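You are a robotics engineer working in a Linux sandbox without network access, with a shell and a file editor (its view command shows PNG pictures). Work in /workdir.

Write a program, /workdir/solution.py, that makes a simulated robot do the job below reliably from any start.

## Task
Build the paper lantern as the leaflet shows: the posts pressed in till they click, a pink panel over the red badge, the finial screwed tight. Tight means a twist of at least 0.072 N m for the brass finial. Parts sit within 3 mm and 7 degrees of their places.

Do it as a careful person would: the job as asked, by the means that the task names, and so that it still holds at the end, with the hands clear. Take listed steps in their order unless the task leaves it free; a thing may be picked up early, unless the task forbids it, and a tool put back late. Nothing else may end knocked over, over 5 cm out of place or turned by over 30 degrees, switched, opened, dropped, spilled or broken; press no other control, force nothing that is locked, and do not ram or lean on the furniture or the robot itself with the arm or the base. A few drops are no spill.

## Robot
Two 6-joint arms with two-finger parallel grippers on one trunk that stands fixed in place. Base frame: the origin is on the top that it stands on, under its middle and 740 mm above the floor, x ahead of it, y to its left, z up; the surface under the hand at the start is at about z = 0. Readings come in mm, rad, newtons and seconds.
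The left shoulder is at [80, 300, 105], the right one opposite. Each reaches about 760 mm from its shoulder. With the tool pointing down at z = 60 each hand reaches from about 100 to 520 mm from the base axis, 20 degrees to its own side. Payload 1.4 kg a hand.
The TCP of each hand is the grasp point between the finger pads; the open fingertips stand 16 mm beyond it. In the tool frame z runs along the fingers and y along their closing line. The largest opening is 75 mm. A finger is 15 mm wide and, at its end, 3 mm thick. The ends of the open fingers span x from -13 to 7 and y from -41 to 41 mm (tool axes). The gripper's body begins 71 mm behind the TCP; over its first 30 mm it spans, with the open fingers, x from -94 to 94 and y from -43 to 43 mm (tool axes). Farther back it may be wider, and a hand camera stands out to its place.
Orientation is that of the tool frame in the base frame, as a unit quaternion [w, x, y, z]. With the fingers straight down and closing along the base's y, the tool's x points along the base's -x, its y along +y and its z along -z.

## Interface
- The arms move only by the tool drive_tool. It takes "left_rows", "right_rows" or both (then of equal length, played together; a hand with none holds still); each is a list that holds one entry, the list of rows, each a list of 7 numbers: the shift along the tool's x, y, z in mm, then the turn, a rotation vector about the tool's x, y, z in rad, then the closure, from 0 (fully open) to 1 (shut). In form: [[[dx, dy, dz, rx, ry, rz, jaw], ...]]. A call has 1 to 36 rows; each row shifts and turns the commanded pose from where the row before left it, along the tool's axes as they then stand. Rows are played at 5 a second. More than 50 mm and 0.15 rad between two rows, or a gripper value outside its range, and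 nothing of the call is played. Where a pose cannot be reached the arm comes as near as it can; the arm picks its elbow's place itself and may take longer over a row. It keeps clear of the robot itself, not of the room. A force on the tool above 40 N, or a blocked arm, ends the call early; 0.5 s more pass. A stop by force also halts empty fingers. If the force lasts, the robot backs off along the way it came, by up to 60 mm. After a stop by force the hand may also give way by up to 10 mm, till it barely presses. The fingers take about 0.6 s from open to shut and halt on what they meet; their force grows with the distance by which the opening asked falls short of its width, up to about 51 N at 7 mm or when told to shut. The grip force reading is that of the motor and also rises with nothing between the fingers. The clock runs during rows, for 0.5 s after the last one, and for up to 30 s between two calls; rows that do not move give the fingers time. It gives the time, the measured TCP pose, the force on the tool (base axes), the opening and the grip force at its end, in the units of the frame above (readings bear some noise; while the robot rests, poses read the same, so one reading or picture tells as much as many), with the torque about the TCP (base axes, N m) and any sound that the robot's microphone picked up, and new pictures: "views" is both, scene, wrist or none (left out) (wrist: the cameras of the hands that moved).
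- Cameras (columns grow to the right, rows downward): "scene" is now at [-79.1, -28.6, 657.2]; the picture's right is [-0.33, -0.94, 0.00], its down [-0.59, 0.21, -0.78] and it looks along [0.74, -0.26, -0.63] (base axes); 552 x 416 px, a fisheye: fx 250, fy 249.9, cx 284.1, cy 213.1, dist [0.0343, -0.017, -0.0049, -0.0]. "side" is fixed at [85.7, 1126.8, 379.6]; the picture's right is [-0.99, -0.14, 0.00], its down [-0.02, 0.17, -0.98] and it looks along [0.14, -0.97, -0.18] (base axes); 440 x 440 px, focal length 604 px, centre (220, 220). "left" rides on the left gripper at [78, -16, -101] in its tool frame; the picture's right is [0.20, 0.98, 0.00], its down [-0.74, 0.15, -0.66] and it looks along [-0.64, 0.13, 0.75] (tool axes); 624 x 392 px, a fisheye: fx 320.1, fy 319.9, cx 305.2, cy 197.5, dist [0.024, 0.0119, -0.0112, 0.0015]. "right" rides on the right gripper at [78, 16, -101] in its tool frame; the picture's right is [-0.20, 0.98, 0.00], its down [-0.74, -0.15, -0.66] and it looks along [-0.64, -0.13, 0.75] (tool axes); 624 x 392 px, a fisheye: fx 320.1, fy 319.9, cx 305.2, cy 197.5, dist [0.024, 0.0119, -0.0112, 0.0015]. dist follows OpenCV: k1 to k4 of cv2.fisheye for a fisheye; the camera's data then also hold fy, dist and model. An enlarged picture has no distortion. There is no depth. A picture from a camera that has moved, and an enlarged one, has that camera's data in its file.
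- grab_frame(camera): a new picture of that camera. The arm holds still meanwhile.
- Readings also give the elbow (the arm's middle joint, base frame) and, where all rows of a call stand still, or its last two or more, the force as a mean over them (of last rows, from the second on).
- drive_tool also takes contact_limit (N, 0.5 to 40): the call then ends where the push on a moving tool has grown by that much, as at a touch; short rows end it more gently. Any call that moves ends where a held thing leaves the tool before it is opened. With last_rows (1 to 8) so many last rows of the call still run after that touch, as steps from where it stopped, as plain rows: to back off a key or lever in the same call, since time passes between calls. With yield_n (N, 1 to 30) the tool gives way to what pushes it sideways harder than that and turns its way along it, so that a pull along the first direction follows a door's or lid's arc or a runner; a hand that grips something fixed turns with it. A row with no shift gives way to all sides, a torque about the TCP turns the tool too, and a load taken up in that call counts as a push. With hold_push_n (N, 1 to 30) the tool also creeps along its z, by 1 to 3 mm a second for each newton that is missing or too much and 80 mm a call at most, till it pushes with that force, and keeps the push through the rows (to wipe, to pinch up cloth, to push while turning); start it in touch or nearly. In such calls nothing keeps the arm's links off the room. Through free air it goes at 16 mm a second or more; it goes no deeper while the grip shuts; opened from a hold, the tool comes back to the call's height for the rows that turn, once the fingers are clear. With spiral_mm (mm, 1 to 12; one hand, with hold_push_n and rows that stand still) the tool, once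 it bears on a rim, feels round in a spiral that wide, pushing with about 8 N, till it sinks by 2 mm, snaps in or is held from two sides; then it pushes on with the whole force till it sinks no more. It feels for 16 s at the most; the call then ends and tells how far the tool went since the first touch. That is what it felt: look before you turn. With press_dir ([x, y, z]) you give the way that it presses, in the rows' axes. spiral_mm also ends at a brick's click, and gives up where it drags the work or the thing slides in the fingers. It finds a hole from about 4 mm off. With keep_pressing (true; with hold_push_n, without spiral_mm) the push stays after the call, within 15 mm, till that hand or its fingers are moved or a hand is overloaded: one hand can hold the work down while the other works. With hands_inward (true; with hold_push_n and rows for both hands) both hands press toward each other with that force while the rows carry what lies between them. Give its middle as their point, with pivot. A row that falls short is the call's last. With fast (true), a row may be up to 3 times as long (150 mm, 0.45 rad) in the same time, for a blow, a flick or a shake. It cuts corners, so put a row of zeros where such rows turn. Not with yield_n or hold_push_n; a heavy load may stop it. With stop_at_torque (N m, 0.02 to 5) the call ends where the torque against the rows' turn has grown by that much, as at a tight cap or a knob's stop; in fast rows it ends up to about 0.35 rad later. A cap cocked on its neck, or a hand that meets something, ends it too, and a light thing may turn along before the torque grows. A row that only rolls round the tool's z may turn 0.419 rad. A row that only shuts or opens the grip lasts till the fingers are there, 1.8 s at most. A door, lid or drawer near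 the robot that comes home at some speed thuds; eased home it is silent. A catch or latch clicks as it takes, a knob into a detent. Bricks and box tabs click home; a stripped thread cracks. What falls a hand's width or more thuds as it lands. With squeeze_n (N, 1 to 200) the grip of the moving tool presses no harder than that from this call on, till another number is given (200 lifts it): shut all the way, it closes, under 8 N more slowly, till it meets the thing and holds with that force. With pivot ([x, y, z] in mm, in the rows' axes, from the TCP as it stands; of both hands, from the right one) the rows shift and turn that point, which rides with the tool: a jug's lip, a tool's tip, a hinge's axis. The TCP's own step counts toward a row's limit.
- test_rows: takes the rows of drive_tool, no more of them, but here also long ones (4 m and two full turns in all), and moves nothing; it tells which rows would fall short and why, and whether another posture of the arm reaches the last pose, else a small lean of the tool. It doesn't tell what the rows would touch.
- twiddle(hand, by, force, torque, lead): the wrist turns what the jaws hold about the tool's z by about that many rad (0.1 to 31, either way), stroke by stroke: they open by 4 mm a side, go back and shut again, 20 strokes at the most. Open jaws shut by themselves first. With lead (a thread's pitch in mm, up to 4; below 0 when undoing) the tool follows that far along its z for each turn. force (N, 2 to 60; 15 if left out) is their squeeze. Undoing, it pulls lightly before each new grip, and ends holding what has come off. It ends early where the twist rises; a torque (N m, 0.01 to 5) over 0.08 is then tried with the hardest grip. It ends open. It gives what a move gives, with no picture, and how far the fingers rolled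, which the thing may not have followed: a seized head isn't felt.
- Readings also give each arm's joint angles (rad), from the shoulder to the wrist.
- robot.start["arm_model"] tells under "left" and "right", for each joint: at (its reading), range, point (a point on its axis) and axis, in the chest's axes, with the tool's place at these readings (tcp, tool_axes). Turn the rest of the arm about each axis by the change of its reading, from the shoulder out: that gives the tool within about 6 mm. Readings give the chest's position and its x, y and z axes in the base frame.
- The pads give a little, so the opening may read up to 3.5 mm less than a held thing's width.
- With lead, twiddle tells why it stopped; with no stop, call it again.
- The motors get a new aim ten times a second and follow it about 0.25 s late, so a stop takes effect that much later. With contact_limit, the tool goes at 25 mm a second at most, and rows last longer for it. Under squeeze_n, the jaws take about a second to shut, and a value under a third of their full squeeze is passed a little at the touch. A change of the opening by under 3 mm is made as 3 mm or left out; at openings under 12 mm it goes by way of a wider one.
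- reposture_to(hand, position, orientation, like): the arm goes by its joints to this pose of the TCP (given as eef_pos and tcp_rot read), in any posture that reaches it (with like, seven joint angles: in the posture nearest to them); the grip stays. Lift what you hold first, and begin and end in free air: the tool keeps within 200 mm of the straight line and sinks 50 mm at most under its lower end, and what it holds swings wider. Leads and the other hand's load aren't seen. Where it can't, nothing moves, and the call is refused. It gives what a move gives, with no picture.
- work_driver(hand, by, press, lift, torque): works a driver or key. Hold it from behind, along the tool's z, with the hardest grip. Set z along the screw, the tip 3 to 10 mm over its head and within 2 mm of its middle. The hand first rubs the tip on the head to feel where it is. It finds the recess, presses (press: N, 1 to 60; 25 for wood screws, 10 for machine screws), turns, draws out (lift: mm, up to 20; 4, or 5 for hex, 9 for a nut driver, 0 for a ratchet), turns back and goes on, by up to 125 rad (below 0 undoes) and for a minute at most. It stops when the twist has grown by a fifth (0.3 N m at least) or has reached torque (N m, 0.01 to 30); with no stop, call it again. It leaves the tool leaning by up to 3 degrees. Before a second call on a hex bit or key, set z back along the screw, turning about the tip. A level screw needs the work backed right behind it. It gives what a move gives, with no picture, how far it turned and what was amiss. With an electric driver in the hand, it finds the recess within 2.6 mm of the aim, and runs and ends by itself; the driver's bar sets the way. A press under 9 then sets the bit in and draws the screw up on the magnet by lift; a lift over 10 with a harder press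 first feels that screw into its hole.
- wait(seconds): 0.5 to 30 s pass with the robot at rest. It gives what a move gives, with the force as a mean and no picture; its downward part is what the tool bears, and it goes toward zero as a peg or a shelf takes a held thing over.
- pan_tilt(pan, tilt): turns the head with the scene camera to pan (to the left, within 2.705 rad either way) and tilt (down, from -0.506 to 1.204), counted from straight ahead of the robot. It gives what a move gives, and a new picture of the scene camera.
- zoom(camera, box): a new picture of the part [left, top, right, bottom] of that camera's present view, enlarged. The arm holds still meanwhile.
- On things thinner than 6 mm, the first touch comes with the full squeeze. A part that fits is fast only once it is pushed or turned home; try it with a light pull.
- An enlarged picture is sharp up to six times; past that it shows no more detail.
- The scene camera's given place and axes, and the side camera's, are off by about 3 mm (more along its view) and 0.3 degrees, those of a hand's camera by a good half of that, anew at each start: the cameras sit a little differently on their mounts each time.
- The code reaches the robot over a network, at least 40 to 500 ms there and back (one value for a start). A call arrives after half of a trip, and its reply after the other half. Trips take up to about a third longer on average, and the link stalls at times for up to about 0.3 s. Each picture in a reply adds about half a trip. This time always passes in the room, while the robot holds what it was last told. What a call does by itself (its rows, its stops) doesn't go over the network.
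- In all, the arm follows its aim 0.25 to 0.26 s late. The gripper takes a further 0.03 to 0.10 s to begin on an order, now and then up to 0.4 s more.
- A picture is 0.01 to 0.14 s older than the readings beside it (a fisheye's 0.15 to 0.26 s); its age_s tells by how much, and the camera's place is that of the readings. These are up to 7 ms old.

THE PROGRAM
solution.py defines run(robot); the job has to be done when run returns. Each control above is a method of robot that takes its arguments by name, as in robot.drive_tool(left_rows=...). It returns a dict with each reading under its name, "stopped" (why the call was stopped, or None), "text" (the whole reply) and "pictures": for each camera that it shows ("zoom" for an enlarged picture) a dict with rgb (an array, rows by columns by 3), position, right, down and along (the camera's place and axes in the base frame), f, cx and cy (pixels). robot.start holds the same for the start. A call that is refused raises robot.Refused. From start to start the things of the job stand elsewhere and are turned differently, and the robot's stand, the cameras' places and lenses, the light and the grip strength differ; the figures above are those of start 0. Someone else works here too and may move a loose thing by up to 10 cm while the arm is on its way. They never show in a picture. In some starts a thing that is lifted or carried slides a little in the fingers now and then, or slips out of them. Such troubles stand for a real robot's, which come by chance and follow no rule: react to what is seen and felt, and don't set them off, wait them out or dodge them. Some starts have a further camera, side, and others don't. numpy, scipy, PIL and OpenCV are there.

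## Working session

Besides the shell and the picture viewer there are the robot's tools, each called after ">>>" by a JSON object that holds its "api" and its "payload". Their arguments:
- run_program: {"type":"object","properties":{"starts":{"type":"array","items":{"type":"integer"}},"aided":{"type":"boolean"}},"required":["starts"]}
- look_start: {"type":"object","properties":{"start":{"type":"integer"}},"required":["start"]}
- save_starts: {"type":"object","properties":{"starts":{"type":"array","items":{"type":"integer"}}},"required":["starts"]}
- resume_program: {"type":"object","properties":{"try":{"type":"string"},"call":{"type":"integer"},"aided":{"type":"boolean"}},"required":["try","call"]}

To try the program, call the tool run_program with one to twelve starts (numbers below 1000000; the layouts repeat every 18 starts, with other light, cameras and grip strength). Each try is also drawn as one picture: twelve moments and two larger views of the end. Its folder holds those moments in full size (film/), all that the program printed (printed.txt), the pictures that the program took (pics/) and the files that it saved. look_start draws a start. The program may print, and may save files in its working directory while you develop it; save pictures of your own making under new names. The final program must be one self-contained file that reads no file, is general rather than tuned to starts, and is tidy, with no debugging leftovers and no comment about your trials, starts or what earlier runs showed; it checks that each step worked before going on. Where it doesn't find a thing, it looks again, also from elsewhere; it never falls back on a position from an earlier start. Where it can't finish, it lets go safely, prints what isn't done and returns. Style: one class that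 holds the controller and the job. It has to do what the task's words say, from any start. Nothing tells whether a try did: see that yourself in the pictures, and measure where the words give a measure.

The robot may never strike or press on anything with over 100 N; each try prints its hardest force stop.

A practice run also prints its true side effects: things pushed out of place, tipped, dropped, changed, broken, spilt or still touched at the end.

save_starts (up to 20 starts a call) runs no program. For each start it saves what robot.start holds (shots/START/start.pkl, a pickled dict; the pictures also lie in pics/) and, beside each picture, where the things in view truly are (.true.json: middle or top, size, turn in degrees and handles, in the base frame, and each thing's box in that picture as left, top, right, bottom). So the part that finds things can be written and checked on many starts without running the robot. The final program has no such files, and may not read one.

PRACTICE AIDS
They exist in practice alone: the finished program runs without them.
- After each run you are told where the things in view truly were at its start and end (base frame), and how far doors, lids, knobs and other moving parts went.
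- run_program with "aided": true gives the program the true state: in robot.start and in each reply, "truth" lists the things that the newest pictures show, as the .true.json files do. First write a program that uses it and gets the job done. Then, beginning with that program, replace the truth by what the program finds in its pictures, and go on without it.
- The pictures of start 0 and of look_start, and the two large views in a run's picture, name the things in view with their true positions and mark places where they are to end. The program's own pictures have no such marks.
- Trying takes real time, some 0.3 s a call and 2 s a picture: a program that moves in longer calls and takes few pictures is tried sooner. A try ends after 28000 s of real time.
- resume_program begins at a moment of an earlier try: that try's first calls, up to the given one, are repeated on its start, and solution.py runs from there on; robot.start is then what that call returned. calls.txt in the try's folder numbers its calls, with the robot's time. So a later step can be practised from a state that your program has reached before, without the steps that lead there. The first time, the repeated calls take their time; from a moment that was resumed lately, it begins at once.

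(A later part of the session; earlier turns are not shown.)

View /workdir/runs/031_start117/fit_196l.jpg

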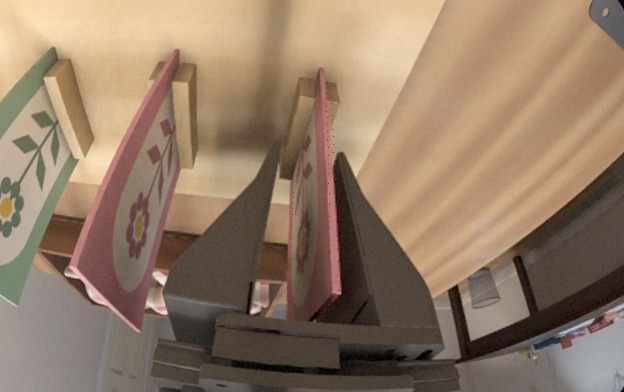

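```bash
cd /workdir && awk '/checkpoint greenpanel4|checkpoint greenpanel3/{f++} f>=2' runs/031_start123/log.txt | head -90 | cut -c1-230
```

```text
#284 t495 checkpoint greenpanel4 call 284
   #285 t498 r move 5 at 342.4 -189.7 191.4 qerr 1.7 3.9 -4.8 6.1 -4.0 -1.1 way [-1  1 -1 -1  1 -1] trim -0.3 -1.3 3.2 -5.3 -2.9 -2.2 off -0.3 1.1 -0.2 F -2.9 -0.8 -4.8 w 23.8
   #286 t502 r move 14 at 215.8 -437.0 227.9 qerr 14.9 11.8 -4.0 -1.9 10.9 -2.1 way [-1  1 -1  1 -1 -1] trim -0.2 -0.8 1.9 -3.2 -1.7 -1.3 off 2.4 -0.7 -0.6 F -0.5 1.2 -3.5 w 23.8
#286 t502 === pick frame left tilt 48 z 40
   #287 t509 l move 33 at 432.5 -170.6 243.1 qerr -2.0 7.1 -28.9 18.1 -3.8 -0.0 way [-1  1 -1 -1 -1 -1] trim 0.1 -0.1 0.1 0.1 0.1 0.3 off -0.2 -0.9 5.0 F -1.7 4.6 -1.1 w 29.7
   #288 t513 l move 13 at 176.5 -303.3 82.8 qerr 0.8 -4.1 -3.2 1.3 -3.4 3.5 way [-1  1  1 -1 -1  1] trim 0.1 -0.1 0.1 0.1 0.1 0.2 off 1.2 -0.2 3.7 F -0.3 3.4 -0.5 w 29.7
   #289 t513 see left camera frame True sc 0.79 sh 1138 su 1 d -0.4 -0.1 -1.0 | -0.0 -0.1 -0.1 cpu 0.23
   #290 t515 l move 7 at 197.2 -341.3 60.9 qerr 5.3 -5.3 -26.7 2.9 -2.3 4.7 way [ 1  1 -1  1  1  1] trim 0.1 -0.1 0.1 0.1 0.1 0.2 off 4.5 -3.3 13.9 F -2.5 8.1 0.0 w 29.7
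   #291 t515 see left camera frame True sc 0.81 sh 1515 su 2 d 0.5 1.2 -0.2 | -0.0 -0.0 -0.2 cpu 0.23
   #292 t516 l move 1 at 197.5 -342.0 61.2 qerr 7.1 -11.2 -13.1 -10.9 1.2 -0.0 way [-1 -1  1 -1  1 -1] trim -2.6 2.6 13.4 -1.4 1.2 -2.2 off 5.0 -3.8 14.2 F 0.9 4.5 -0.1 w 29.7
   #293 t517 l move 1 at 191.0 -337.1 39.7 qerr -1.8 12.2 -4.1 7.8 1.2 -0.0 way [-1  1  1  1 -1 -1] trim -6.1 8.2 20.0 4.1 0.6 -2.2 off -1.5 1.2 -7.3 F -0.1 5.7 0.9 w 29.7
   #294 t518 l move 1 at 190.8 -334.8 32.7 qerr -1.8 10.8 19.1 -2.1 0.4 -1.4 way [ 1 -1  1 -1 -1 -1] trim -5.2 2.1 22.0 0.2 0.0 -2.2 off -1.7 3.5 -14.3 F 1.1 -3.2 -0.7 w 29.7
   #295 t519 l move 1 at 191.2 -336.6 42.3 qerr -1.7 6.6 -2.3 9.7 0.2 4.2 way [ 1 -1 -1  1 -1  1] trim -4.3 -3.3 12.5 1.2 -0.2 -1.5 off -1.2 1.6 -4.7 F -1.6 8.1 -1.6 w 29.7
   #296 t520 l move 1 at 191.8 -337.7 43.6 qerr -1.7 5.6 -1.6 3.0 -2.1 2.4 way [ 1 -1  1 -1 -1 -1] trim -3.5 -6.6 13.6 -3.6 -0.3 -3.6 off -0.7 0.5 -3.3 F 0.3 -1.7 0.1 w 29.7
   #298 drive_tool ['left hand out of reach, approached as far as the arm can: row 4 (row 4: the arm would meet the other arm; short by 4.0 mm and 0.0 rad)']
   #298 t523 l move 6 at 192.0 -334.9 50.3 qerr -0.7 -16.4 95.0 -56.3 -2.4 -4.8 way [ 1  1 -1  1 -1 -1] trim -3.5 -6.6 13.6 -3.6 -0.3 -3.6 off -0.5 3.0 -18.9 F -1.3 4.3 -1.7 w 4.9
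#298 t523 === place frame
   #299 t526 l move 13 at 301.5 -88.5 199.9 qerr -13.8 9.5 61.6 -75.4 22.7 -12.3 way [ 1 -1  1  1  1  1] trim -2.1 -4.0 8.2 -2.2 -0.2 -2.1 off -4.8 -10.3 -17.0 F 4.1 -7.0 1.6 w 4.9
   #300 t526 see left camera frame True sc 0.76 sh 1656 su 10 d 0.1 0.3 0.0 | 0.4 2.0 -1.2 cpu 0.37
#300 t526 === MOVED frame -0.1 0.3 -0.1 | 0.5 2.0 -1.1
   #301 t529 l move 3 at 306.7 -97.1 197.2 qerr -4.7 -5.7 34.4 -113.2 53.5 -12.8 way [ 1 -1  1  1 -1  1] trim -1.3 -2.4 4.9 -1.3 -0.1 -1.3 off 0.0 -17.7 6.2 F 1.7 -6.0 4.1 w 4.9
   #303 t529 see scene base False sc 0.17 sh 3345 su 0 d -0.0 0.0 0.0 | 0.0 -0.0 0.0 cpu 0.21
   #303 t529 see left camera base False sc 0.21 sh 186 su 0 d 0.0 0.0 0.0 | -0.0 -0.0 -0.0 cpu 0.29
#303 t529 === LOSE base
   truth base [299.0, -47.0, 31.0] -75.0 21 est 306.5 -81.6 13.1 -65.5 0.1
=== PRINT the base is not where it was
#303 t529 checkpoint lost303 call 303
   #304 t534 l move 11 at 341.0 100.1 232.2 qerr -1.0 -17.1 91.3 -63.1 1.6 2.5 way [ 1 -1 -1  1 -1 -1] trim -0.8 -1.4 2.9 -0.8 -0.1 -0.8 off 0.5 -0.8 -17.3 F 0.4 -0.5 -2.1 w 4.9
#307 t536    loose base scene f633 306.5 -81.6 0.0 merit 0.96 score 0.84 share 1.00 at 324.1 -42.7 0.0 lean 0
#308 t536    loose base scene f1021 324.2 -42.6 0.0 merit 0.94 score 0.79 share 1.00 at 323.5 -42.4 0.2 lean 0
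#308 t536    rests base (0,) 0.0 -0.0 -0.2 | 0.1 0.0 0.0
   #308 t536 see scene base True sc 0.79 sh 4016 su 1 d 0.0 0.0 0.2 | -0.1 -0.0 -0.0 cpu 0.24
#308 t536 === place frame
   #309 t540 l move 10 at 323.7 -40.0 198.8 qerr -2.8 -2.8 68.7 -52.4 -7.5 -0.3 way [-1  1  1 -1  1  1] trim -0.5 -0.9 1.8 -0.5 -0.0 -0.5 off 0.0 0.2 -18.1 F -1.1 1.2 0.6 w 4.9
   #310 t540 see left camera frame True sc 0.82 sh 1654 su 0 d -0.0 0.0 -0.0 | -0.0 -0.0 -0.1 cpu 0.19
   #311 t542 l move 3 at 323.7 -40.8 175.0 qerr -3.4 9.3 43.6 -36.7 -5.5 1.2 way [ 1 -1  1 -1  1  1] trim -0.3 -0.5 1.1 -0.3 -0.0 -0.3 off 0.0 -0.6 -15.9 F 3.4 -3.1 3.1 w 4.9
   #313 t542 see scene base True sc 0.77 sh 2536 su 0 d -0.1 0.0 0.0 | 0.0 0.0 0.0 cpu 0.19
   #313 t542 see left camera base True sc 0.61 sh 237 su 1 d 0.4 0.2 0.3 | -0.0 -0.0 0.0 cpu 0.25
   #313 t542 see scene frame True sc 0.84 sh 1487 su 0 d 0.3 -0.0 0.2 | -0.1 -0.1 -0.0 cpu 0.12
   #313 t542 see left camera frame True sc 0.81 sh 1659 su 1 d -0.3 0.1 -0.2 | 0.0 0.1 -0.0 cpu 0.16
#313 t542    sighted True rel -1.1 -0.0 0.9 | -0.0 -0.9 -0.0
   truth frame [322.0, -43.0, 170.0] 119.0 1 est 324.6 -43.7 169.9 119.3 0.9
   #314 t547 l move 5 at 323.3 -40.6 174.3 qerr -1.9 7.0 31.2 -24.9 -2.3 -0.1 way [ 1 -1  1 -1  1 -1] trim -0.3 -0.5 1.1 -0.3 -0.0 -0.3 off -0.3 -0.2 -11.7 F 3.7 -1.0 3.5 w 4.9
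   #315 t548 l move 5 at 324.9 -40.3 180.1 qerr 3.0 3.2 18.7 -19.2 2.6 -0.1 way [ 1 -1  1 -1  1 -1] trim 0.9 -4.7 -17.7 14.7 1.4 -0.2 off 1.3 0.1 -5.9 F 3.4 -3.0 4.6 w 4.9
   #316 t550 l move 5 at 323.9 -39.5 179.4 qerr 1.5 1.1 21.4 -15.9 -0.2 -0.1 way [-1 -1  1 -1 -1 -1] trim -0.9 -6.6 -28.9 26.2 -0.2 -0.2 off 0.2 0.9 -6.5 F 3.7 -1.9 0.5 w 4.9
   #317 t552 l move 5 at 322.5 -40.2 182.2 qerr -2.5 -2.2 15.7 -10.7 -3.4 -4.4 way [-1 -1  1 -1 -1 -1] trim -1.8 -7.3 -40.0 35.8 -0.1 -0.2 off -1.1 0.2 -3.8 F 3.0 -1.4 2.0 w 4.9
   #318 t554 l move 5 at 321.4 -39.4 181.2 qerr -2.2 -0.9 14.3 -2.0 0.6 2.3 way [ 1 -1  1 -1  1  1] trim -0.3 -6.0 -40.0 40.0 1.9 2.5 off -2.3 1.0 -4.7 F 2.5 -2.3 1.1 w 4.9
#318 t554    lined [0. 0.] rel 2.3 1.6 6.3 | 0.1 -0.6 -0.2
   #319 t555 l move 3 at 323.1 -40.4 173.9 qerr -1.0 -1.3 5.3 -3.5 -0.6 -0.6 way [ 1 -1  1 -1 -1 -1] trim 1.1 -5.4 -40.0 40.0 1.6 1.1 off -0.5 0.1 -1.0 F 2.0 -2.3 2.1 w 4.9
#319 t555    lower (0,) rel 0.3 0.4 -1.0 | 0.0 -0.0 -0.0
   #320 t556 l move 1 at 323.1 -40.2 173.6 qerr -1.0 0.1 3.4 -0.6 -0.6 1.4 way [ 1  1 -1  1  1  1] trim 1.1 -5.4 -40.0 40.0 1.6 1.1 off -0.5 0.2 -1.3 F 0.3 -0.2 2.0 w 4.9
#320 t556    lower (np.int64(0),) rel 0.5 0.4 -1.3 | -0.0 -0.2 -0.1
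   #321 t557 l move 1 at 322.8 -40.0 173.0 qerr -1.0 0.8 3.9 0.9 -0.6 1.4 way [ 1  1 -1  1  1 -1] trim 1.1 -5.4 -40.0 40.0 1.6 1.1 off -0.8 0.4 -2.0 F -2.0 1.4 4.0 w 4.9
   #322 t558 l move 1 at 323.1 -40.4 174.2 qerr -0.7 -0.2 2.6 -0.7 0.3 -0.3 way [ 1 -1 -1 -1  1 -1] trim 1.1 -5.4 -40.0 40.0 1.6 1.1 off -0.5 0.0 -0.8 F 1.8 -2.2 1.6 w 4.9
   #324 t562 l move 7 at 313.1 -5.7 203.8 qerr -3.6 -10.8 35.0 -29.4 -7.0 2.2 way [ 1 -1 -1  1  1  1] trim 1.1 -5.4 -40.0 40.0 1.6 1.1 off -0.6 0.3 -5.5 F -1.8 0.9 -2.7 w 30.1
   #326 t562 see scene base True sc 0.67 sh 4249 su 0 d 0.0 0.1 0.0 | 0.0 -0.0 0.0 cpu 0.23
   #326 t562 see left camera base True sc 0.75 sh 1644 su 2 d 0.4 0.9 0.2 | 0.0 -0.1 0.1 cpu 0.31
   #326 t562 see scene frame True sc 0.83 sh 1848 su 2 d -0.7 0.4 0.4 | -0.1 -0.0 -0.0 cpu 0.07
   #326 t562 see left camera frame True sc 0.79 sh 1449 su 2 d -0.1 -0.3 -0.6 | 0.1 0.1 0.0 cpu 0.06
   #326 t562 see scene frame True sc 0.83 sh 1846 su 0 d -0.0 0.0 0.0 | -0.0 -0.0 -0.0 cpu 0.11
   #326 t562 see left camera frame True sc 0.79 sh 1449 su 0 d 0.0 -0.0 -0.0 | 0.0 0.0 0.0 cpu 0.16
#326 t562 placed frame -0.9 0.1 -0.1 | -0.1 0.1 -0.0
   truth frame [322.0, -43.0, 169.0] 119.0 0 est 324.3 -43.2 168.9 119.4 0.1
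#326 t562 checkpoint frame call 326
   #327 t568 l move 14 at 299.6 262.9 218.8 qerr -8.1 -12.6 58.8 -32.0 0.0 -1.2 way [ 1 -1  1  1 -1 -1] trim 0.7 -3.2 -24.0 24.0 1.0 0.7 off -2.3 -1.8 -12.4 F 1.2 -0.6 0.3 w 30.1
#327 t568 === pick roof right tilt 28 z 56
   #328 t572 r move 14 at 340.7 -384.6 95.7 qerr -2.2 -3.1 -2.8 11.6 -1.5 1.8 way [ 1  1  1 -1 -1 -1] trim -0.1 -0.5 1.2 -1.9 -1.0 -0.8 off -2.0 0.5 1.1 F -0.5 -0.7 1.6 w 47.6
   #329 t572 see right camera roof True sc 0.89 sh 782 su 2 d -0.5 0.8 -0.9 | 0.2 0.1 0.2 cpu 0.03
   #330 t574 r move 5 at 355.5 -378.4 64.2 qerr -5.1 -0.8 -3.5 12.1 -4.1 -3.6 way [ 1  1  1 -1  1  1] trim -0.1 -0.5 1.2 -1.9 -1.0 -0.8 off -1.8 -0.3 0.7 F 0.1 -1.5 2.0 w 47.6
   #331 t574 see right camera roof True sc 0.86 sh 1020 su 2 d 0.3 0.7 -0.0 | 0.1 0.0 0.0 cpu 0.09
   #332 t575 r move 1 at 355.8 -378.2 62.9 qerr -5.4 4.5 -3.5 10.1 -4.5 -5.0 way [ 1  1  1 -1  1  1] trim 2.4 -0.1 2.9 -7.9 1.0 1.0 off -1.5 -0.5 -0.6 F -1.2 -0.7 1.5 w 47.6
   #333 t576 r move 1 at 357.6 -378.1 63.2 qerr -3.1 2.3 -0.6 -1.2 -3.5 2.5 way [ 1 -1  1 -1  1  1] trim 5.1 -2.3 4.7 -13.0 3.2 3.5 off 0.2 -0.3 -0.3 F 2.0 -1.7 1.9 w 47.6
   #335 t579 r move 6 at 358.8 -377.1 89.9 qerr 3.4 3.0 3.4 -4.1 4.7 8.4 way [ 1 -1 -1  1  1  1] trim 5.1 -2.3 4.7 -13.0 3.2 3.5 off -0.1 0.6 -1.8 F 0.3 -0.8 -3.6 w 26.9
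#335 t579 === place roof
   #336 t582 r move 12 at 352.2 -156.7 271.2 qerr -5.5 6.9 -4.5 2.3 -2.6 0.4 way [ 1  1 -1  1  1  1] trim 3.1 -1.4 2.8 -7.8 1.9 2.1 off 1.6 -0.8 -0.8 F -2.9 -2.7 -5.6 w 26.9
   #337 t584 r move 6 at 319.5 -45.8 265.0 qerr -5.0 -7.1 11.1 -6.2 -8.5 -2.1 way [ 1  1 -1  1  1  1] trim 1.8 -0.8 1.7 -4.7 1.2 1.3 off -0.2 -0.9 -0.4 F -2.5 -4.8 -4.3 w 26.9
   #339 t584 see scene base True sc 0.79 sh 3411 su 0 d -0.0 -0.0 0.0 | -0.0 0.0 0.0 cpu 0.18
   #339 t584 see scene frame True sc 0.85 sh 1066 su 0 d -0.1 0.0 0.0 | -0.0 -0.0 -0.0 cpu 0.05
   #339 t584 see scene roof True sc 0.95 sh 1908 su 7 d -1.0 0.3 -3.7 | -0.1 0.2 -0.0 cpu 0.06
   #339 t584 see right camera roof True sc 0.86 sh 878 su 3 d 0.6 0.2 -0.8 | 0.0 -0.0 0.1 cpu 0.11
#339 t584 === MOVED roof -0.3 0.1 -3.9 | -0.1 0.2 0.1
#339 t584    sighted True rel -1.8 -0.3 64.3 | 0.3 0.3 -0.0
   truth roof [320.0, -43.0, 231.0] -61.0 0 est 322.9 -43.7 230.9 29.4 0.5
   #340 t588 r move 5 at 319.7 -45.5 262.6 qerr -2.0 7.7 -5.7 10.0 -2.9 3.9 way [ 1 -1  1 -1  1  1] trim 1.8 -0.8 1.7 -4.7 1.2 1.3 off -0.3 -0.5 -1.7 F 4.4 3.1 3.9 w 26.9
   #341 t589 r move 5 at 320.0 -45.2 263.7 qerr 0.4 7.2 -8.8 8.9 0.5 -3.6 way [ 1 -1  1 -1  1 -1] trim 3.1 -5.4 5.1 -10.7 2.9 -1.1 off 0.0 -0.1 -0.6 F 3.5 2.8 4.6 w 26.9
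#341 t589    lined [0. 0.] rel -0.5 -0.4 63.4 | -0.2 0.4 0.2
   #342 t591 r move 5 at 319.8 -44.0 248.3 qerr 2.5 8.9 -8.7 7.0 0.3 -1.0 way [ 1 -1  1 -1 -1  1] trim 3.1 -5.4 5.1 -10.7 2.9 -1.1 off -0.1 1.0 -1.0 F 3.5 3.4 4.3 w 26.9
#342 t591    lower (49,) rel -0.0 0.8 48.0 | -0.2 0.4 0.2
   #343 t593 r move 6 at 320.1 -45.3 225.5 qerr -1.5 5.7 -5.0 6.2 -1.5 -1.5 way [-1 -1  1 -1 -1  1] trim 3.1 -5.4 5.1 -10.7 2.9 -1.1 off 0.2 -0.3 -0.8 F 2.2 3.3 3.1 w 26.9
#343 t593    lower (26,) rel -0.4 -0.4 25.1 | -0.1 0.4 0.0
```

```bash
cd /workdir && grep -H "out of reach" runs/02[5-9]*/log.txt runs/03*/log.txt | cut -c1-260 | head -40; for r in runs/031_*; do echo $r $(grep -E "=== pick (frame|roof|light|finial)" $r/log.txt | awk '{print $5,$6,$8}' | tr '\n' ';'); done
```

```text
runs/031_start123/log.txt:   #298 drive_tool ['left hand out of reach, approached as far as the arm can: row 4 (row 4: the arm would meet the other arm; short by 4.0 mm and 0.0 rad)']
runs/031_start110 light right 8;frame right 20;roof right 36;finial right 44;finial right 24;
runs/031_start111 light right 36;frame left 20;roof left 28;finial right 92;finial left 60;finial right 52;finial right 52;finial right 52;finial right 52;finial right 52;finial left 20;
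runs/031_start114
runs/031_start115 light right 8;frame right 20;roof right 32;finial right 56;finial right 24;
runs/031_start117 light left 32;
runs/031_start119 light right 8;frame right 20;roof right 32;finial right 80;finial right 24;
runs/031_start120 light right 8;frame right 20;roof right 40;finial right 76;finial right 24;finial right 24;
runs/031_start121 light right 24;frame right 16;roof right 32;roof right 32;finial right 56;finial right 20;
runs/031_start122 light right 8;frame right 20;roof right 36;finial right 76;finial right 24;
runs/031_start123 light right 8;frame left 48;roof right 28;finial right 44;finial right 44;finial right 28;
runs/031_start124 light right 8;frame right 20;roof right 28;finial right 76;finial right 76;finial right 24;
runs/031_start125 light right 8;frame right 20;roof right 28;finial right 64;finial right 56;finial right 24;
```

```bash
cd /workdir && for s in 111 115 120 121; do echo "=== $s"; grep -B7 -A5 "PRINT the .* arm was stopped" runs/031_start$s/log.txt | cut -c1-210; done
```

```text
=== 111
   #362 t782 l move 1 at 428.1 -6.8 38.1 qerr -2.7 -6.1 -2.6 2.7 -19.6 0.0 way [1 1 1 1 1 1] trim 7.8 18.1 1.2 -5.4 40.0 1.6 off 1.0 -0.4 6.0 F -1.8 -2.0 7.6 w 21.8
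   #363 t785 l move 7 at 428.1 -6.8 36.9 qerr -2.4 -14.8 -7.7 15.0 -19.6 5.4 way [ 1  1  1 -1  1  1] trim 7.8 18.1 1.2 -5.4 40.0 1.6 off 1.1 -0.4 10.9 F -4.3 1.3 9.0 w 21.8
   #364 t787 l move 7 at 428.8 -6.8 36.5 qerr -2.3 -16.6 -7.3 13.2 -25.7 5.5 way [ 1  1  1 -1  1 -1] trim 7.8 18.1 1.2 -5.4 40.0 1.6 off 1.8 -0.4 12.5 F -4.3 0.7 9.1 w 21.8
   #365 t790 l move 8 at 429.3 -7.0 36.5 qerr -2.2 -18.2 -10.7 15.8 -28.9 3.3 way [ 1  1  1 -1  1 -1] trim 7.8 18.1 1.2 -5.4 40.0 1.6 off 2.3 -0.6 14.4 F -2.7 -0.5 10.0 w 21.8
#365 t790 === LOSE finial
   truth finial [429.0, -6.0, 23.0] -175.0 157 est 434.9 -3.8 35.9 29.3 18.3
   #366 drive_tool ['stops so far: 1, the hardest at 40 N', 'stopped in row 1 (left hand): the force on the tool passed its limit at 40 N (the readings are from after the stop); the commanded pose is now the me
=== PRINT the left arm was stopped in row 1 (left hand): the force on the tool passed its limit at 40 N (the readings are from after the stop); the commanded pose is now the measured one
#366 t791 checkpoint lost366 call 366
   #367 drive_tool ['stops so far: 1, the hardest at 40 N']
   #367 t795 l move 14 at 478.0 19.6 137.5 qerr 10.5 17.4 9.3 -8.6 36.3 1.6 way [ 1 -1 -1  1  1 -1] trim 4.7 10.9 0.7 -3.2 24.0 1.0 off 0.8 -1.1 -12.7 F -2.3 2.1 -3.9 w 45.8
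   #368 drive_tool ['stops so far: 1, the hardest at 40 N']
   #368 t799 l move 15 at 501.2 90.9 211.7 qerr 10.6 -4.2 44.9 -23.5 26.9 -1.7 way [ 1 -1 -1  1  1 -1] trim 2.8 6.5 0.4 -1.9 14.4 0.6 off 0.0 0.7 -10.3 F 3.9 -1.8 1.8 w 45.8
=== 115
#481 t955    STROKE True h 1.01 
   #482 t959 r move 15 at 280.3 -104.6 211.4 qerr -0.2 -2.3 5.2 -3.3 -0.6 -2.3 way [-1  1 -1  1 -1 -1] trim -4.1 -3.0 14.6 -14.1 -4.0 -4.4 off -0.1 -0.1 -0.7 F -3.0 -0.3 -2.9 w 33.1
   #484 t966 r move 14 at 274.2 -97.6 211.1 qerr 1.2 -6.8 1.7 -6.7 -1.3 -12.7 way [ 1  1 -1  1  1  1] trim -4.1 -3.0 14.6 -14.1 -4.0 -4.4 off -0.0 0.3 1.5 F -2.8 -3.2 -0.2 w 23.0
#486 t967    STROKE True h 0.74 [(' base', -76.0, 0, 13.0), (' roof', -76.0, 0, 167.0), ('inial', -162.0, 0, 208.0)]
   #487 t972 r move 15 at 279.6 -103.8 211.6 qerr 2.7 -1.8 2.6 -2.6 -1.4 3.8 way [-1  1 -1  1 -1 -1] trim -4.1 -3.0 14.6 -14.1 -4.0 -4.4 off -0.8 0.8 -0.1 F -2.5 -1.5 -3.7 w 32.8
   #489 t979 r move 14 at 274.0 -97.5 211.3 qerr 2.1 -9.0 2.3 -7.4 -0.6 -10.2 way [ 1  1 -1  1  1  1] trim -4.1 -3.0 14.6 -14.1 -4.0 -4.4 off -0.3 0.4 2.0 F -1.3 -3.7 0.2 w 23.0
   #490 drive_tool ['stops so far: 1, the hardest at 40 N', 'stopped in row 2 (right hand): the force on the tool passed its limit at 40 N (the readings are from after the stop); the commanded pose is now the m
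=== PRINT the right arm was stopped in row 2 (right hand): the force on the tool passed its limit at 40 N (the readings are from after the stop); the commanded pose is now the measured one
   #491 drive_tool ['stops so far: 1, the hardest at 40 N']
   #492 drive_tool ['stops so far: 1, the hardest at 40 N']
   #492 t983 r move 4 at 263.5 -100.2 231.0 qerr -4.9 -1.8 30.6 -21.2 -2.8 -6.7 way [ 1  1 -1  1  1  1] trim -4.1 -3.0 14.6 -14.1 -4.0 -4.4 off 1.2 -0.4 -6.9 F 1.0 -1.2 0.1 w 36.0
   #493 drive_tool ['stops so far: 1, the hardest at 40 N']
   #493 t986 r move 11 at 264.3 -112.5 242.7 qerr 1.5 6.4 16.1 -9.1 -0.9 6.6 way [-1 -1  1 -1 -1 -1] trim -2.5 -1.8 8.8 -8.5 -2.4 -2.7 off 0.3 1.3 -5.6 F 0.1 2.7 2.0 w 36.0
=== 120
#180 t327    lower (np.int64(0),) rel 2.0 1.3 7.4 | 0.6 -1.1 -0.2
   #181 t328 l move 1 at 231.0 -87.0 114.3 qerr -0.2 -4.7 -15.2 11.3 0.2 3.4 way [-1  1 -1  1 -1 -1] trim 1.0 -6.9 0.4 -3.6 0.9 1.9 off 0.1 -0.6 5.8 F -2.8 6.1 7.9 w 17.2
   #182 t330 l move 1 at 230.7 -86.9 113.4 qerr -0.5 -3.7 -13.2 10.0 0.2 -0.9 way [-1  1  1 -1 -1 -1] trim 1.0 -6.9 0.4 -3.6 0.9 1.9 off -0.2 -0.6 4.9 F 0.6 -0.5 19.9 w 17.2
   #183 t331 l move 1 at 230.3 -85.0 110.8 qerr -0.5 -7.4 2.3 3.6 -2.2 -0.8 way [ 1  1  1 -1 -1  1] trim 1.0 -6.9 0.4 -3.6 0.9 1.9 off -0.5 1.4 2.3 F -0.6 -1.5 26.4 w 17.2
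   #184 t332 l move 1 at 230.1 -84.9 106.2 qerr -0.5 4.6 1.3 5.8 -0.1 2.5 way [ 1  1 -1 -1  1  1] trim 1.0 -6.9 0.4 -3.6 0.9 1.9 off -0.7 1.5 -2.3 F -2.8 3.1 28.6 w 17.2
   #185 t333 l move 1 at 230.0 -84.6 105.7 qerr -0.5 3.2 5.3 3.5 -0.1 2.5 way [ 1 -1 -1 -1  1 -1] trim 1.0 -6.9 0.4 -3.6 0.9 1.9 off -0.8 1.8 -2.8 F 0.2 -1.4 36.5 w 17.2
   #186 drive_tool ['stops so far: 1, the hardest at 41 N', 'stopped in row 2 (left hand): the force on the tool passed its limit at 41 N (the readings are from after the stop); the commanded pose is now the me
=== PRINT the left arm was stopped in row 2 (left hand): the force on the tool passed its limit at 41 N (the readings are from after the stop); the commanded pose is now the measured one
#186 t334 === place post 4
   #187 drive_tool ['stops so far: 1, the hardest at 41 N']
   #187 t336 l move 3 at 230.4 -83.5 120.9 qerr 0.6 4.8 21.7 -5.4 -0.3 9.0 way [ 1  1 -1  1  0  1] trim 1.0 -6.9 0.4 -3.6 0.9 1.9 off -0.4 2.9 -7.6 F -3.6 4.9 -2.3 w 17.2
#187 t336    lower (20,) rel -4.3 -1.8 12.5 | -0.5 1.0 -0.4
   #188 drive_tool ['stops so far: 1, the hardest at 41 N']
=== 121
#86 t144    lower (np.int64(0),) rel 0.1 0.3 1.6 | 0.1 0.1 0.1
   #87 t146 r move 1 at 361.2 -120.9 111.1 qerr -0.5 -1.2 1.1 0.3 -0.1 -1.5 way [ 1  1  1 -1  1  1] trim -1.1 3.9 7.2 -7.7 -4.3 -2.5 off -0.2 -0.4 0.1 F -0.4 -1.0 13.6 w 17.2
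   #88 t147 r move 1 at 361.3 -120.7 110.4 qerr -0.0 2.2 -0.4 1.0 -0.1 -1.5 way [ 1  1 -1 -1  1  1] trim -1.1 3.9 7.2 -7.7 -4.3 -2.5 off -0.1 -0.1 -0.6 F -3.6 -3.2 16.1 w 17.2
   #89 t148 r move 1 at 361.3 -120.7 109.9 qerr -0.0 2.1 1.8 -1.0 -0.1 -1.0 way [ 1 -1 -1 -1  1  1] trim -1.1 3.9 7.2 -7.7 -4.3 -2.5 off -0.2 -0.1 -1.1 F -1.0 -1.7 21.4 w 17.2
   #90 t149 r move 1 at 359.5 -121.1 105.2 qerr 1.4 11.9 8.2 -0.1 -0.1 -1.0 way [ 1 -1 -1  1  1  1] trim -1.1 3.9 7.2 -7.7 -4.3 -2.5 off -1.9 -0.6 -5.7 F -0.3 -1.0 26.7 w 17.2
   #91 t150 r move 1 at 359.3 -121.5 103.2 qerr 1.4 14.0 13.5 -3.9 1.3 -1.0 way [-1 -1 -1  1  1  1] trim -1.1 3.9 7.2 -7.7 -4.3 -2.5 off -2.2 -1.0 -7.8 F -0.9 0.7 33.3 w 17.2
   #92 drive_tool ['stops so far: 1, the hardest at 40 N', 'stopped in row 3 (right hand): the force on the tool passed its limit at 40 N (the readings are from after the stop); the commanded pose is now the me
=== PRINT the right arm was stopped in row 3 (right hand): the force on the tool passed its limit at 40 N (the readings are from after the stop); the commanded pose is now the measured one
#92 t151 === place post 1
   #93 drive_tool ['stops so far: 1, the hardest at 40 N']
   #93 t153 r move 4 at 360.9 -120.9 117.8 qerr -2.6 17.9 30.1 -23.8 -5.3 -0.5 way [-1  1 -1  1  1  0] trim -1.1 3.9 7.2 -7.7 -4.3 -2.5 off -0.5 -0.4 -13.1 F -4.3 -2.5 -2.0 w 17.2
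#93 t153    lower (20,) rel 1.4 -2.6 6.9 | -1.3 -0.6 -0.1
   #94 drive_tool ['stops so far: 1, the hardest at 40 N']
--
   #105 drive_tool ['stops so far: 1, the hardest at 40 N']
   #105 t170 r move 1 at 359.4 -121.2 108.2 qerr 0.2 3.6 1.2 7.0 -2.1 2.2 way [-1 -1  1 -1  1  1] trim 0.8 -5.9 -18.6 10.7 -4.6 -0.0 off -1.9 -0.5 -1.3 F -0.6 -0.0 24.9 w 17.2
   #106 drive_tool ['stops so far: 1, the hardest at 40 N']
   #106 t171 r move 1 at 359.3 -121.3 103.8 qerr 0.2 13.0 6.6 2.1 -2.1 0.5 way [-1 -1 -1 -1  1 -1] trim 0.8 -5.9 -18.6 10.7 -4.6 -0.0 off -2.0 -0.6 -5.6 F -3.3 -1.4 27.0 w 17.2
   #107 drive_tool ['stops so far: 1, the hardest at 40 N']
   #107 t172 r move 1 at 359.6 -121.2 102.8 qerr 0.2 16.9 5.7 1.8 -2.1 0.5 way [-1 -1 -1 -1  1 -1] trim 0.8 -5.9 -18.6 10.7 -4.6 -0.0 off -1.8 -0.5 -6.6 F -2.6 -0.9 35.1 w 17.2
   #108 drive_tool ['stops so far: 2, the hardest at 41 N', 'stopped in row 2 (right hand): the force on the tool passed its limit at 41 N (the readings are from after the stop); the commanded pose is now the m
=== PRINT the right arm was stopped in row 2 (right hand): the force on the tool passed its limit at 41 N (the readings are from after the stop); the commanded pose is now the measured one
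#108 t173 === place post 1
   #109 drive_tool ['stops so far: 2, the hardest at 41 N']
   #109 t175 r move 4 at 364.6 -120.3 122.9 qerr 0.5 17.3 2.5 -13.0 8.2 2.2 way [ 0  1 -1  1  1  1] trim 0.8 -5.9 -18.6 10.7 -4.6 -0.0 off 3.2 0.4 -6.5 F -2.9 -2.2 -2.9 w 17.2
#109 t175    lower (20,) rel 0.1 3.1 13.5 | -0.0 -0.6 -0.1
   #110 drive_tool ['stops so far: 2, the hardest at 41 N']
--
   #356 t561 r move 5 at 422.3 -408.5 63.3 qerr -3.0 1.3 -0.1 -6.6 6.7 -15.6 way [ 1  1  1 -1 -1  1] trim -3.7 -7.9 -6.8 3.9 -8.1 -1.7 off 0.7 -3.3 0.1 F -1.3 -0.6 1.0 w 48.0
   #357 t561 see right camera roof True sc 0.90 sh 1085 su 1 d 0.0 0.5 0.1 | 0.0 0.1 0.0 cpu 0.03
   #358 drive_tool ['stops so far: 2, the hardest at 41 N']
   #358 t562 r move 1 at 422.7 -407.1 62.7 qerr -1.1 1.7 2.5 -10.6 6.2 -3.0 way [ 1  1 -1  1 -1  1] trim -2.2 -8.5 -6.8 7.2 -11.5 6.1 off 1.1 -2.0 -0.6 F -6.7 2.6 -2.2 w 48.0
   #359 drive_tool ['stops so far: 2, the hardest at 41 N']
   #359 t563 r move 1 at 422.7 -405.2 64.1 qerr 3.3 0.8 -3.5 -0.1 6.2 0.5 way [ 1 -1 -1  1 -1  1] trim -1.7 -9.4 -8.0 12.5 -14.6 7.6 off 1.0 -0.2 0.8 F -1.2 -1.0 -3.3 w 48.0
   #360 drive_tool ['stops so far: 3, the hardest at 41 N', 'stopped in row 1 (right hand): the force on the tool passed its limit at 40 N (the readings are from after the stop); the commanded pose is now the m
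=== PRINT the right arm was stopped in row 1 (right hand): the force on the tool passed its limit at 40 N (the readings are from after the stop); the commanded pose is now the measured one
   #361 drive_tool ['stops so far: 3, the hardest at 41 N']
   #362 drive_tool ['stops so far: 3, the hardest at 41 N']
   #362 t567 r move 7 at 404.9 -401.9 96.1 qerr 2.9 5.6 -5.3 15.7 -8.6 12.8 way [-1 -1 -1  1 -1 -1] trim -1.7 -9.4 -8.0 12.5 -14.6 7.6 off -1.3 3.7 -1.3 F 1.7 0.7 -2.0 w 48.0
#362 t567 === pick roof right tilt 32 z 55
   #363 drive_tool ['stops so far: 3, the hardest at 41 N']
```

```bash
cd /workdir && awk '/=== pick post 1/{f=1} /=== pick post 2|checkpoint post1/{if(f)exit} f' runs/031_start121/log.txt | grep -v "stops so far: [0-9], the hardest at 4. N'\]" | cut -c1-200 | sed 's/qerr.*off/off/' | tail -62; grep -B1 "heard: snap" runs/031_start121/log.txt | sed 's/qerr.*off/off/' | cut -c1-150;  grep -A1 "heard: snap" runs/031_start12[01]/log.txt | grep move | sed 's/qerr.*off/off/' | cut -c1-150
```

```text
#86 t144    lower (np.int64(0),) rel 0.1 0.3 1.6 | 0.1 0.1 0.1
   #87 t146 r move 1 at 361.2 -120.9 111.1 off -0.2 -0.4 0.1 F -0.4 -1.0 13.6 w 17.2
   #88 t147 r move 1 at 361.3 -120.7 110.4 off -0.1 -0.1 -0.6 F -3.6 -3.2 16.1 w 17.2
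   #89 t148 r move 1 at 361.3 -120.7 109.9 off -0.2 -0.1 -1.1 F -1.0 -1.7 21.4 w 17.2
   #90 t149 r move 1 at 359.5 -121.1 105.2 off -1.9 -0.6 -5.7 F -0.3 -1.0 26.7 w 17.2
   #91 t150 r move 1 at 359.3 -121.5 103.2 off -2.2 -1.0 -7.8 F -0.9 0.7 33.3 w 17.2
   #92 drive_tool ['stops so far: 1, the hardest at 40 N', 'stopped in row 3 (right hand): the force on the tool passed its limit at 40 N (the readings are from after the stop); the commanded pose is 
=== PRINT the right arm was stopped in row 3 (right hand): the force on the tool passed its limit at 40 N (the readings are from after the stop); the commanded pose is now the measured one
#92 t151 === place post 1
   #93 t153 r move 4 at 360.9 -120.9 117.8 off -0.5 -0.4 -13.1 F -4.3 -2.5 -2.0 w 17.2
#93 t153    lower (20,) rel 1.4 -2.6 6.9 | -1.3 -0.6 -0.1
   #94 t154 r move 3 at 360.6 -121.5 119.5 off -0.9 -0.9 -10.4 F -2.1 -1.9 -2.4 w 17.2
   #96 t154 see scene base True sc 0.73 sh 1593 su 2 d 0.3 -0.4 0.0 | 0.0 -0.0 0.0 cpu 0.16
   #96 t154 see right camera base True sc 0.79 sh 714 su 0 d -0.1 0.2 0.0 | 0.0 0.0 -0.0 cpu 0.14
   #96 t154 see scene post 1 True sc 0.78 sh 320 su 2 d 0.1 2.9 0.7 | 1.4 -0.2 -0.0 cpu 0.15
   #96 t154 see right camera post 1 True sc 0.63 sh 625 su 1 d 0.1 -0.9 0.8 | 0.0 0.0 0.1 cpu 0.18
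#96 t154 === MOVED post 1 0.2 2.0 1.6 | 1.4 -0.1 0.0
#96 t154    sighted True rel 2.6 -0.8 10.1 | 0.1 -1.0 0.0
   truth post 1 [360.0, -122.0, 97.0] 172.0 2 est 360.3 -122.2 90.5 -98.0 1.0
   #97 t158 r move 5 at 360.4 -122.1 114.9 off -0.9 -1.4 -8.5 F 0.5 0.4 1.0 w 17.2
   #98 t160 r move 5 at 361.2 -121.6 121.7 off -0.1 -0.9 -1.8 F 0.5 0.7 0.8 w 17.2
   #99 t162 r move 5 at 361.0 -121.0 119.9 off -0.4 -0.3 -3.6 F 2.0 -0.3 1.2 w 17.2
   #100 t164 r move 5 at 361.2 -120.6 122.5 off -0.1 0.1 -0.9 F 1.2 1.4 1.5 w 17.2
#100 t164    lined [0. 0.] rel 0.3 -0.4 13.1 | -0.2 -0.3 0.1
   #101 t166 r move 5 at 361.1 -120.1 112.8 off -0.2 0.6 3.4 F 4.5 2.9 6.7 w 17.2
#101 t166    lower (0,) rel -0.4 -1.0 3.4 | -0.4 -0.1 0.1
   #102 t166 r move 1 at 360.7 -120.5 112.8 off -0.6 0.2 3.4 F 0.9 1.4 5.4 w 17.2
#102 t166    lower (np.int64(0),) rel -0.3 -0.8 3.4 | -0.1 0.1 0.1
   #103 t168 r move 1 at 360.6 -120.6 110.9 off -0.7 0.1 1.4 F -2.5 -0.6 14.7 w 17.2
   #104 t169 r move 1 at 360.6 -120.6 110.4 off -0.8 0.1 0.9 F 0.2 1.6 19.8 w 17.2
   #105 t170 r move 1 at 359.4 -121.2 108.2 off -1.9 -0.5 -1.3 F -0.6 -0.0 24.9 w 17.2
   #106 t171 r move 1 at 359.3 -121.3 103.8 off -2.0 -0.6 -5.6 F -3.3 -1.4 27.0 w 17.2
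   #107 t172 r move 1 at 359.6 -121.2 102.8 off -1.8 -0.5 -6.6 F -2.6 -0.9 35.1 w 17.2
   #108 drive_tool ['stops so far: 2, the hardest at 41 N', 'stopped in row 2 (right hand): the force on the tool passed its limit at 41 N (the readings are from after the stop); the commanded pose is
=== PRINT the right arm was stopped in row 2 (right hand): the force on the tool passed its limit at 41 N (the readings are from after the stop); the commanded pose is now the measured one
#108 t173 === place post 1
   #109 t175 r move 4 at 364.6 -120.3 122.9 off 3.2 0.4 -6.5 F -2.9 -2.2 -2.9 w 17.2
#109 t175    lower (20,) rel 0.1 3.1 13.5 | -0.0 -0.6 -0.1
   #110 t176 r move 3 at 363.0 -121.2 121.6 off 1.7 -0.5 -6.9 F 2.5 1.4 0.7 w 17.2
   #112 t176 see scene base True sc 0.74 sh 1628 su 0 d 0.1 -0.1 0.0 | 0.0 -0.0 -0.0 cpu 0.15
   #112 t176 see right camera base True sc 0.78 sh 690 su 0 d -0.1 0.0 -0.0 | 0.0 0.0 -0.0 cpu 0.17
   #112 t176 see right camera post 1 True sc 0.73 sh 649 su 2 d -0.3 -5.3 6.3 | -3.5 0.2 0.1 cpu 0.42
   #112 t176 see scene post 1 True sc 0.75 sh 369 su 0 d -0.1 -0.1 -0.2 | 0.0 -0.0 -0.1 cpu 0.14
#112 t176 === MOVED post 1 -0.4 -5.4 6.2 | -3.5 0.2 0.0
#112 t176    sighted True rel 1.4 -4.4 18.3 | -3.8 -0.7 0.0
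   truth post 1 [363.0, -122.0, 99.0] 172.0 3 est 361.1 -121.5 98.6 -98.0 3.9
   #113 t181 r move 5 at 363.5 -121.3 113.3 off 2.2 -0.5 -4.2 F 6.6 2.7 5.7 w 17.2
   #114 t182 r move 5 at 362.6 -120.5 111.1 off 1.3 0.3 -6.3 F 4.2 3.5 1.5 w 17.2
   #115 t184 r move 5 at 361.0 -121.5 113.9 off -0.3 -0.7 -3.5 F 3.1 2.1 0.4 w 17.2
   #116 t186 r move 5 at 361.5 -121.2 117.9 off 0.2 -0.4 0.5 F 4.4 2.6 1.0 w 17.2
   #117 t188 r move 5 at 360.3 -121.4 117.1 off -1.0 -0.6 -0.3 F 2.7 2.2 1.2 w 17.2
#117 t188    lined [0. 0.] rel 0.5 -1.1 13.7 | -0.1 0.1 0.2
   #118 t189 r move 5 at 361.5 -120.7 104.3 off 0.2 0.1 0.9 F 0.5 0.3 1.0 w 17.2
#118 t189    lower (0,) rel -0.2 0.6 0.9 | 0.3 0.1 -0.3
   #119 t190 r move 1 at 361.5 -120.7 104.4 off 0.2 0.1 1.0 F -3.6 -2.2 -1.6 w 17.2
#119 t190    lower (np.int64(0),) rel -0.2 0.6 1.0 | 0.3 0.1 -0.3
   #120 t192 r move 1 at 361.3 -120.9 102.4 off 0.0 -0.1 -1.0 F -4.4 -2.1 7.2 w 17.2
   #121 t193 r move 1 at 362.2 -121.0 101.1 off 0.9 -0.2 -2.3 F -0.8 0.1 11.5 w 17.2
   #122 t194 r move 1 at 362.6 -120.8 103.7 off 1.3 0.1 0.2 F -1.2 -1.9 -3.1 w 17.2
   #124 t197 r move 7 at 356.0 -118.8 151.3 off 0.9 0.9 -2.7 F 1.1 -0.9 -1.6 w 40.2
#124 t197 placed post 1 0.0 0.0 0.0 | 0.0 0.0 0.0
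   truth post 1 [364.0, -121.0, 81.0] 172.0 0 est 361.3 -120.9 80.5 -98.0 0.0
   #120 t192 r move 1 at 361.3 -120.9 102.4 off 0.0 -0.1 -1.0 F -4.4 -2.1 7.2 w 17.2
   #121 drive_tool ['heard: snap', 'stops so far: 2, the hardest at 41 N']
--
#148 t232    lower (np.int64(0),) rel 0.1 0.4 1.3 | 0.0 -0.2 -0.2
   #149 drive_tool ['heard: snap', 'stops so far: 2, the hardest at 41 N']
--
#173 t270    lower (np.int64(0),) rel 1.4 0.3 0.8 | -0.1 -0.4 0.2
   #174 drive_tool ['heard: snap', 'stops so far: 2, the hardest at 41 N']
--
#201 t311    lower (np.int64(0),) rel 1.0 -0.7 0.8 | -0.0 -0.3 -0.1
   #202 drive_tool ['heard: snap', 'stops so far: 2, the hardest at 41 N']
runs/031_start120/log.txt-   #76 t137 r move 1 at 315.2 -100.2 105.0 off 0.3 0.2 -0.3 F 1.0 2.6 13.1 w 17.2
runs/031_start120/log.txt-   #101 t176 r move 1 at 214.1 -167.4 101.4 off -0.3 0.0 -1.6 F -0.3 -1.4 14.6 w 17.2
runs/031_start120/log.txt-   #142 t243 r move 1 at 297.5 -183.9 102.0 off -0.4 0.3 -1.4 F -2.0 -0.7 15.2 w 17.1
runs/031_start120/log.txt-   #272 t476 l move 1 at 228.9 -83.5 104.1 off -1.3 1.5 -1.9 F 0.9 -2.3 19.2 w 17.2
runs/031_start121/log.txt-   #121 t193 r move 1 at 362.2 -121.0 101.1 off 0.9 -0.2 -2.3 F -0.8 0.1 11.5 w 17.2
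runs/031_start121/log.txt-   #149 t233 r move 1 at 275.1 -108.0 100.1 off -0.9 0.2 -0.9 F 0.8 1.2 12.6 w 17.2
runs/031_start121/log.txt-   #174 t272 r move 1 at 263.4 -193.7 100.6 off 0.1 -0.1 -1.0 F -0.3 -1.4 12.5 w 17.2
runs/031_start121/log.txt-   #202 t313 r move 1 at 348.1 -206.7 101.1 off -0.3 -0.6 -1.9 F 0.9 -2.2 9.8 w 17.2
```

```bash
cd /workdir && awk '/=== pick post 4/{f=1} /checkpoint post4/{if(f)exit} f' runs/031_start120/log.txt | grep -v "stops so far: [0-9], the hardest at 4. N'\]" | cut -c1-200 | sed 's/qerr.*off/off/' | grep -v " see " | tail -52; for r in runs/031_*; do echo $r $(grep -A1 "heard: snap" $r/log.txt | grep move | sed 's/.* F //' | awk '{print $3}'); done
```

```text
   #238 t421 l move 6 at 230.6 -84.9 115.1 off -1.2 1.6 16.0 F 1.1 -3.8 8.9 w 17.2
#238 t421    lower (-7,) rel -0.1 0.5 9.0 | 0.7 -0.8 -0.1
   #239 t422 l move 3 at 230.7 -86.5 125.7 off -0.3 -0.1 -0.4 F -1.9 4.6 -2.7 w 17.2
#239 t422    lower (20,) rel 0.3 -0.3 19.6 | -0.1 -0.1 0.2
   #240 t424 l move 3 at 229.7 -83.5 121.0 off -1.3 2.9 -4.0 F 0.4 0.1 1.2 w 17.2
#242 t424    sighted True rel -0.7 -1.3 15.6 | -0.6 0.5 -0.2
   truth post 4 [228.0, -83.0, 96.0] 169.0 1 est 229.9 -82.8 96.1 -101.0 0.8
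   #243 t428 l move 5 at 229.4 -85.1 116.0 off -0.5 1.3 -4.0 F 2.7 -2.8 3.1 w 17.2
   #244 t430 l move 5 at 228.8 -85.9 116.4 off -1.1 0.5 -3.6 F 2.5 -5.4 1.9 w 17.2
   #245 t432 l move 5 at 229.2 -86.1 118.6 off -0.7 0.3 -1.4 F 1.8 -4.2 0.8 w 17.2
   #246 t434 l move 5 at 230.5 -86.4 119.2 off 0.7 0.0 -0.8 F 2.2 -4.9 2.2 w 17.2
   #247 t436 l move 5 at 230.0 -86.6 117.9 off 0.1 -0.2 -2.1 F 2.1 -5.9 1.9 w 17.2
#247 t436    lined [ 0.  -0.9] rel -0.2 -1.0 11.9 | -0.1 0.2 -0.0
   #248 t437 l move 4 at 229.1 -85.2 115.7 off -0.8 1.2 9.7 F 1.7 -4.9 6.4 w 17.2
#248 t437    lower (0,) rel -0.2 -1.5 9.7 | 0.2 -0.6 -0.1
   #249 t439 l move 6 at 228.4 -84.1 115.8 off -1.5 2.3 16.8 F 3.5 -3.5 8.2 w 17.2
#249 t439    lower (-7,) rel 0.0 -1.5 9.7 | 0.8 -1.3 -0.1
   #250 t441 l move 3 at 230.5 -86.2 128.3 off -0.3 0.4 2.3 F -3.4 5.5 -3.5 w 17.2
#250 t441    lower (20,) rel 0.2 0.1 22.3 | 0.3 -0.3 -0.3
   #251 t442 l move 3 at 230.8 -86.7 123.8 off -0.0 -0.2 -1.2 F -3.1 4.5 -2.2 w 17.2
#253 t442    sighted True rel 2.6 1.2 18.2 | -0.0 0.1 -0.1
   truth post 4 [229.0, -86.0, 99.0] 169.0 0 est 231.3 -85.9 98.8 -100.9 0.1
   #254 t446 l move 5 at 230.3 -85.5 118.2 off -1.3 2.6 -1.8 F 0.9 -2.7 2.2 w 17.2
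   #255 t448 l move 5 at 230.5 -87.6 119.7 off -1.1 0.4 -0.4 F 1.0 -3.1 0.9 w 17.2
   #256 t450 l move 5 at 232.1 -87.8 121.2 off 0.5 0.3 1.2 F 0.5 -2.0 2.0 w 17.2
   #257 t452 l move 5 at 231.5 -87.7 119.4 off -0.0 0.4 -0.7 F 2.1 -2.3 0.7 w 17.2
   #258 t454 l move 5 at 232.0 -88.0 118.7 off 0.5 0.1 -1.4 F 2.1 -4.3 2.1 w 17.2
#258 t454    lined [1.35 0.9 ] rel 0.9 1.2 12.7 | -0.1 0.2 -0.0
   #259 t456 l move 5 at 231.4 -86.5 115.7 off -0.1 1.6 9.7 F 2.9 -3.7 6.6 w 17.2
#259 t456    lower (0,) rel 0.7 1.2 9.6 | 0.5 -0.6 -0.0
   #260 t458 l move 6 at 230.4 -86.0 115.4 off -1.2 2.1 16.4 F 2.5 -1.2 8.5 w 17.2
#260 t458    lower (-7,) rel 1.3 0.7 9.3 | 0.8 -1.1 0.2
   #261 t459 l move 3 at 231.0 -86.7 123.7 off 0.0 -0.2 -2.3 F -2.5 3.8 -1.9 w 17.2
#261 t459    lower (20,) rel 0.2 0.1 17.7 | 0.0 -0.0 -0.3
   #262 t461 l move 3 at 230.5 -85.6 122.9 off -0.5 1.0 -2.1 F 0.6 -0.5 1.4 w 17.2
#264 t461    sighted True rel 1.7 1.0 17.3 | -0.1 0.1 -0.1
   truth post 4 [229.0, -85.0, 98.0] 169.0 0 est 231.3 -85.1 97.9 -100.9 0.2
   #265 t465 l move 5 at 230.4 -84.1 111.1 off 0.2 0.9 -8.9 F -0.5 1.5 -1.9 w 17.2
   #266 t467 l move 5 at 229.3 -83.8 116.4 off -0.9 1.2 -3.6 F 1.7 -3.5 1.7 w 17.2
   #267 t469 l move 5 at 229.9 -84.5 119.2 off -0.3 0.4 -0.8 F 3.1 -5.3 1.9 w 17.2
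   #268 t471 l move 5 at 230.4 -84.7 119.5 off 0.2 0.3 -0.5 F 1.4 -2.6 0.4 w 17.2
#268 t471    lined [-1.35 -0.9 ] rel -1.6 -0.7 13.5 | 0.1 -0.0 0.1
   #269 t472 l move 5 at 228.9 -84.0 108.9 off -1.3 0.9 2.9 F 2.3 -3.0 1.4 w 17.2
#269 t472    lower (0,) rel -1.9 -2.0 2.9 | 0.2 -0.1 -0.1
   #270 t474 l move 1 at 229.0 -84.2 108.6 off -1.2 0.7 2.6 F -2.2 3.6 -1.9 w 17.2
#270 t474    lower (np.int64(0),) rel -1.8 -1.8 2.6 | 0.2 -0.0 -0.2
   #271 t475 l move 1 at 229.1 -84.0 105.9 off -1.1 0.9 -0.1 F -1.5 2.5 8.0 w 17.2
   #272 t476 l move 1 at 228.9 -83.5 104.1 off -1.3 1.5 -1.9 F 0.9 -2.3 19.2 w 17.2
   #273 t478 l move 1 at 229.2 -84.0 106.2 off -1.0 1.0 0.2 F -1.4 1.9 -2.6 w 17.2
   #275 t481 l move 7 at 230.6 -73.4 155.0 off -1.5 -2.2 0.4 F 1.2 -3.4 1.6 w 40.2
#275 t481 placed post 4 0.0 0.0 0.0 | 0.0 0.0 0.0
   truth post 4 [229.0, -83.0, 81.0] 169.0 0 est 230.5 -83.1 80.6 -100.8 0.1
runs/031_start110 19.3 12.4 14.2 23.1
runs/031_start111 10.3 8.5 14.1 18.0
runs/031_start114
runs/031_start115 17.2 16.3 15.3 15.2
runs/031_start117 20.0 13.3 15.3 19.2
runs/031_start119 17.9 13.4 22.3 13.4
runs/031_start120 13.1 14.6 15.2 19.2
runs/031_start121 11.5 12.6 12.5 9.8
runs/031_start122 19.4 14.2 23.5 9.4
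runs/031_start123 25.9 19.8 20.3 13.9
runs/031_start124 21.8 15.0 18.1 21.7
runs/031_start125 11.8 19.8 15.4 16.0
```

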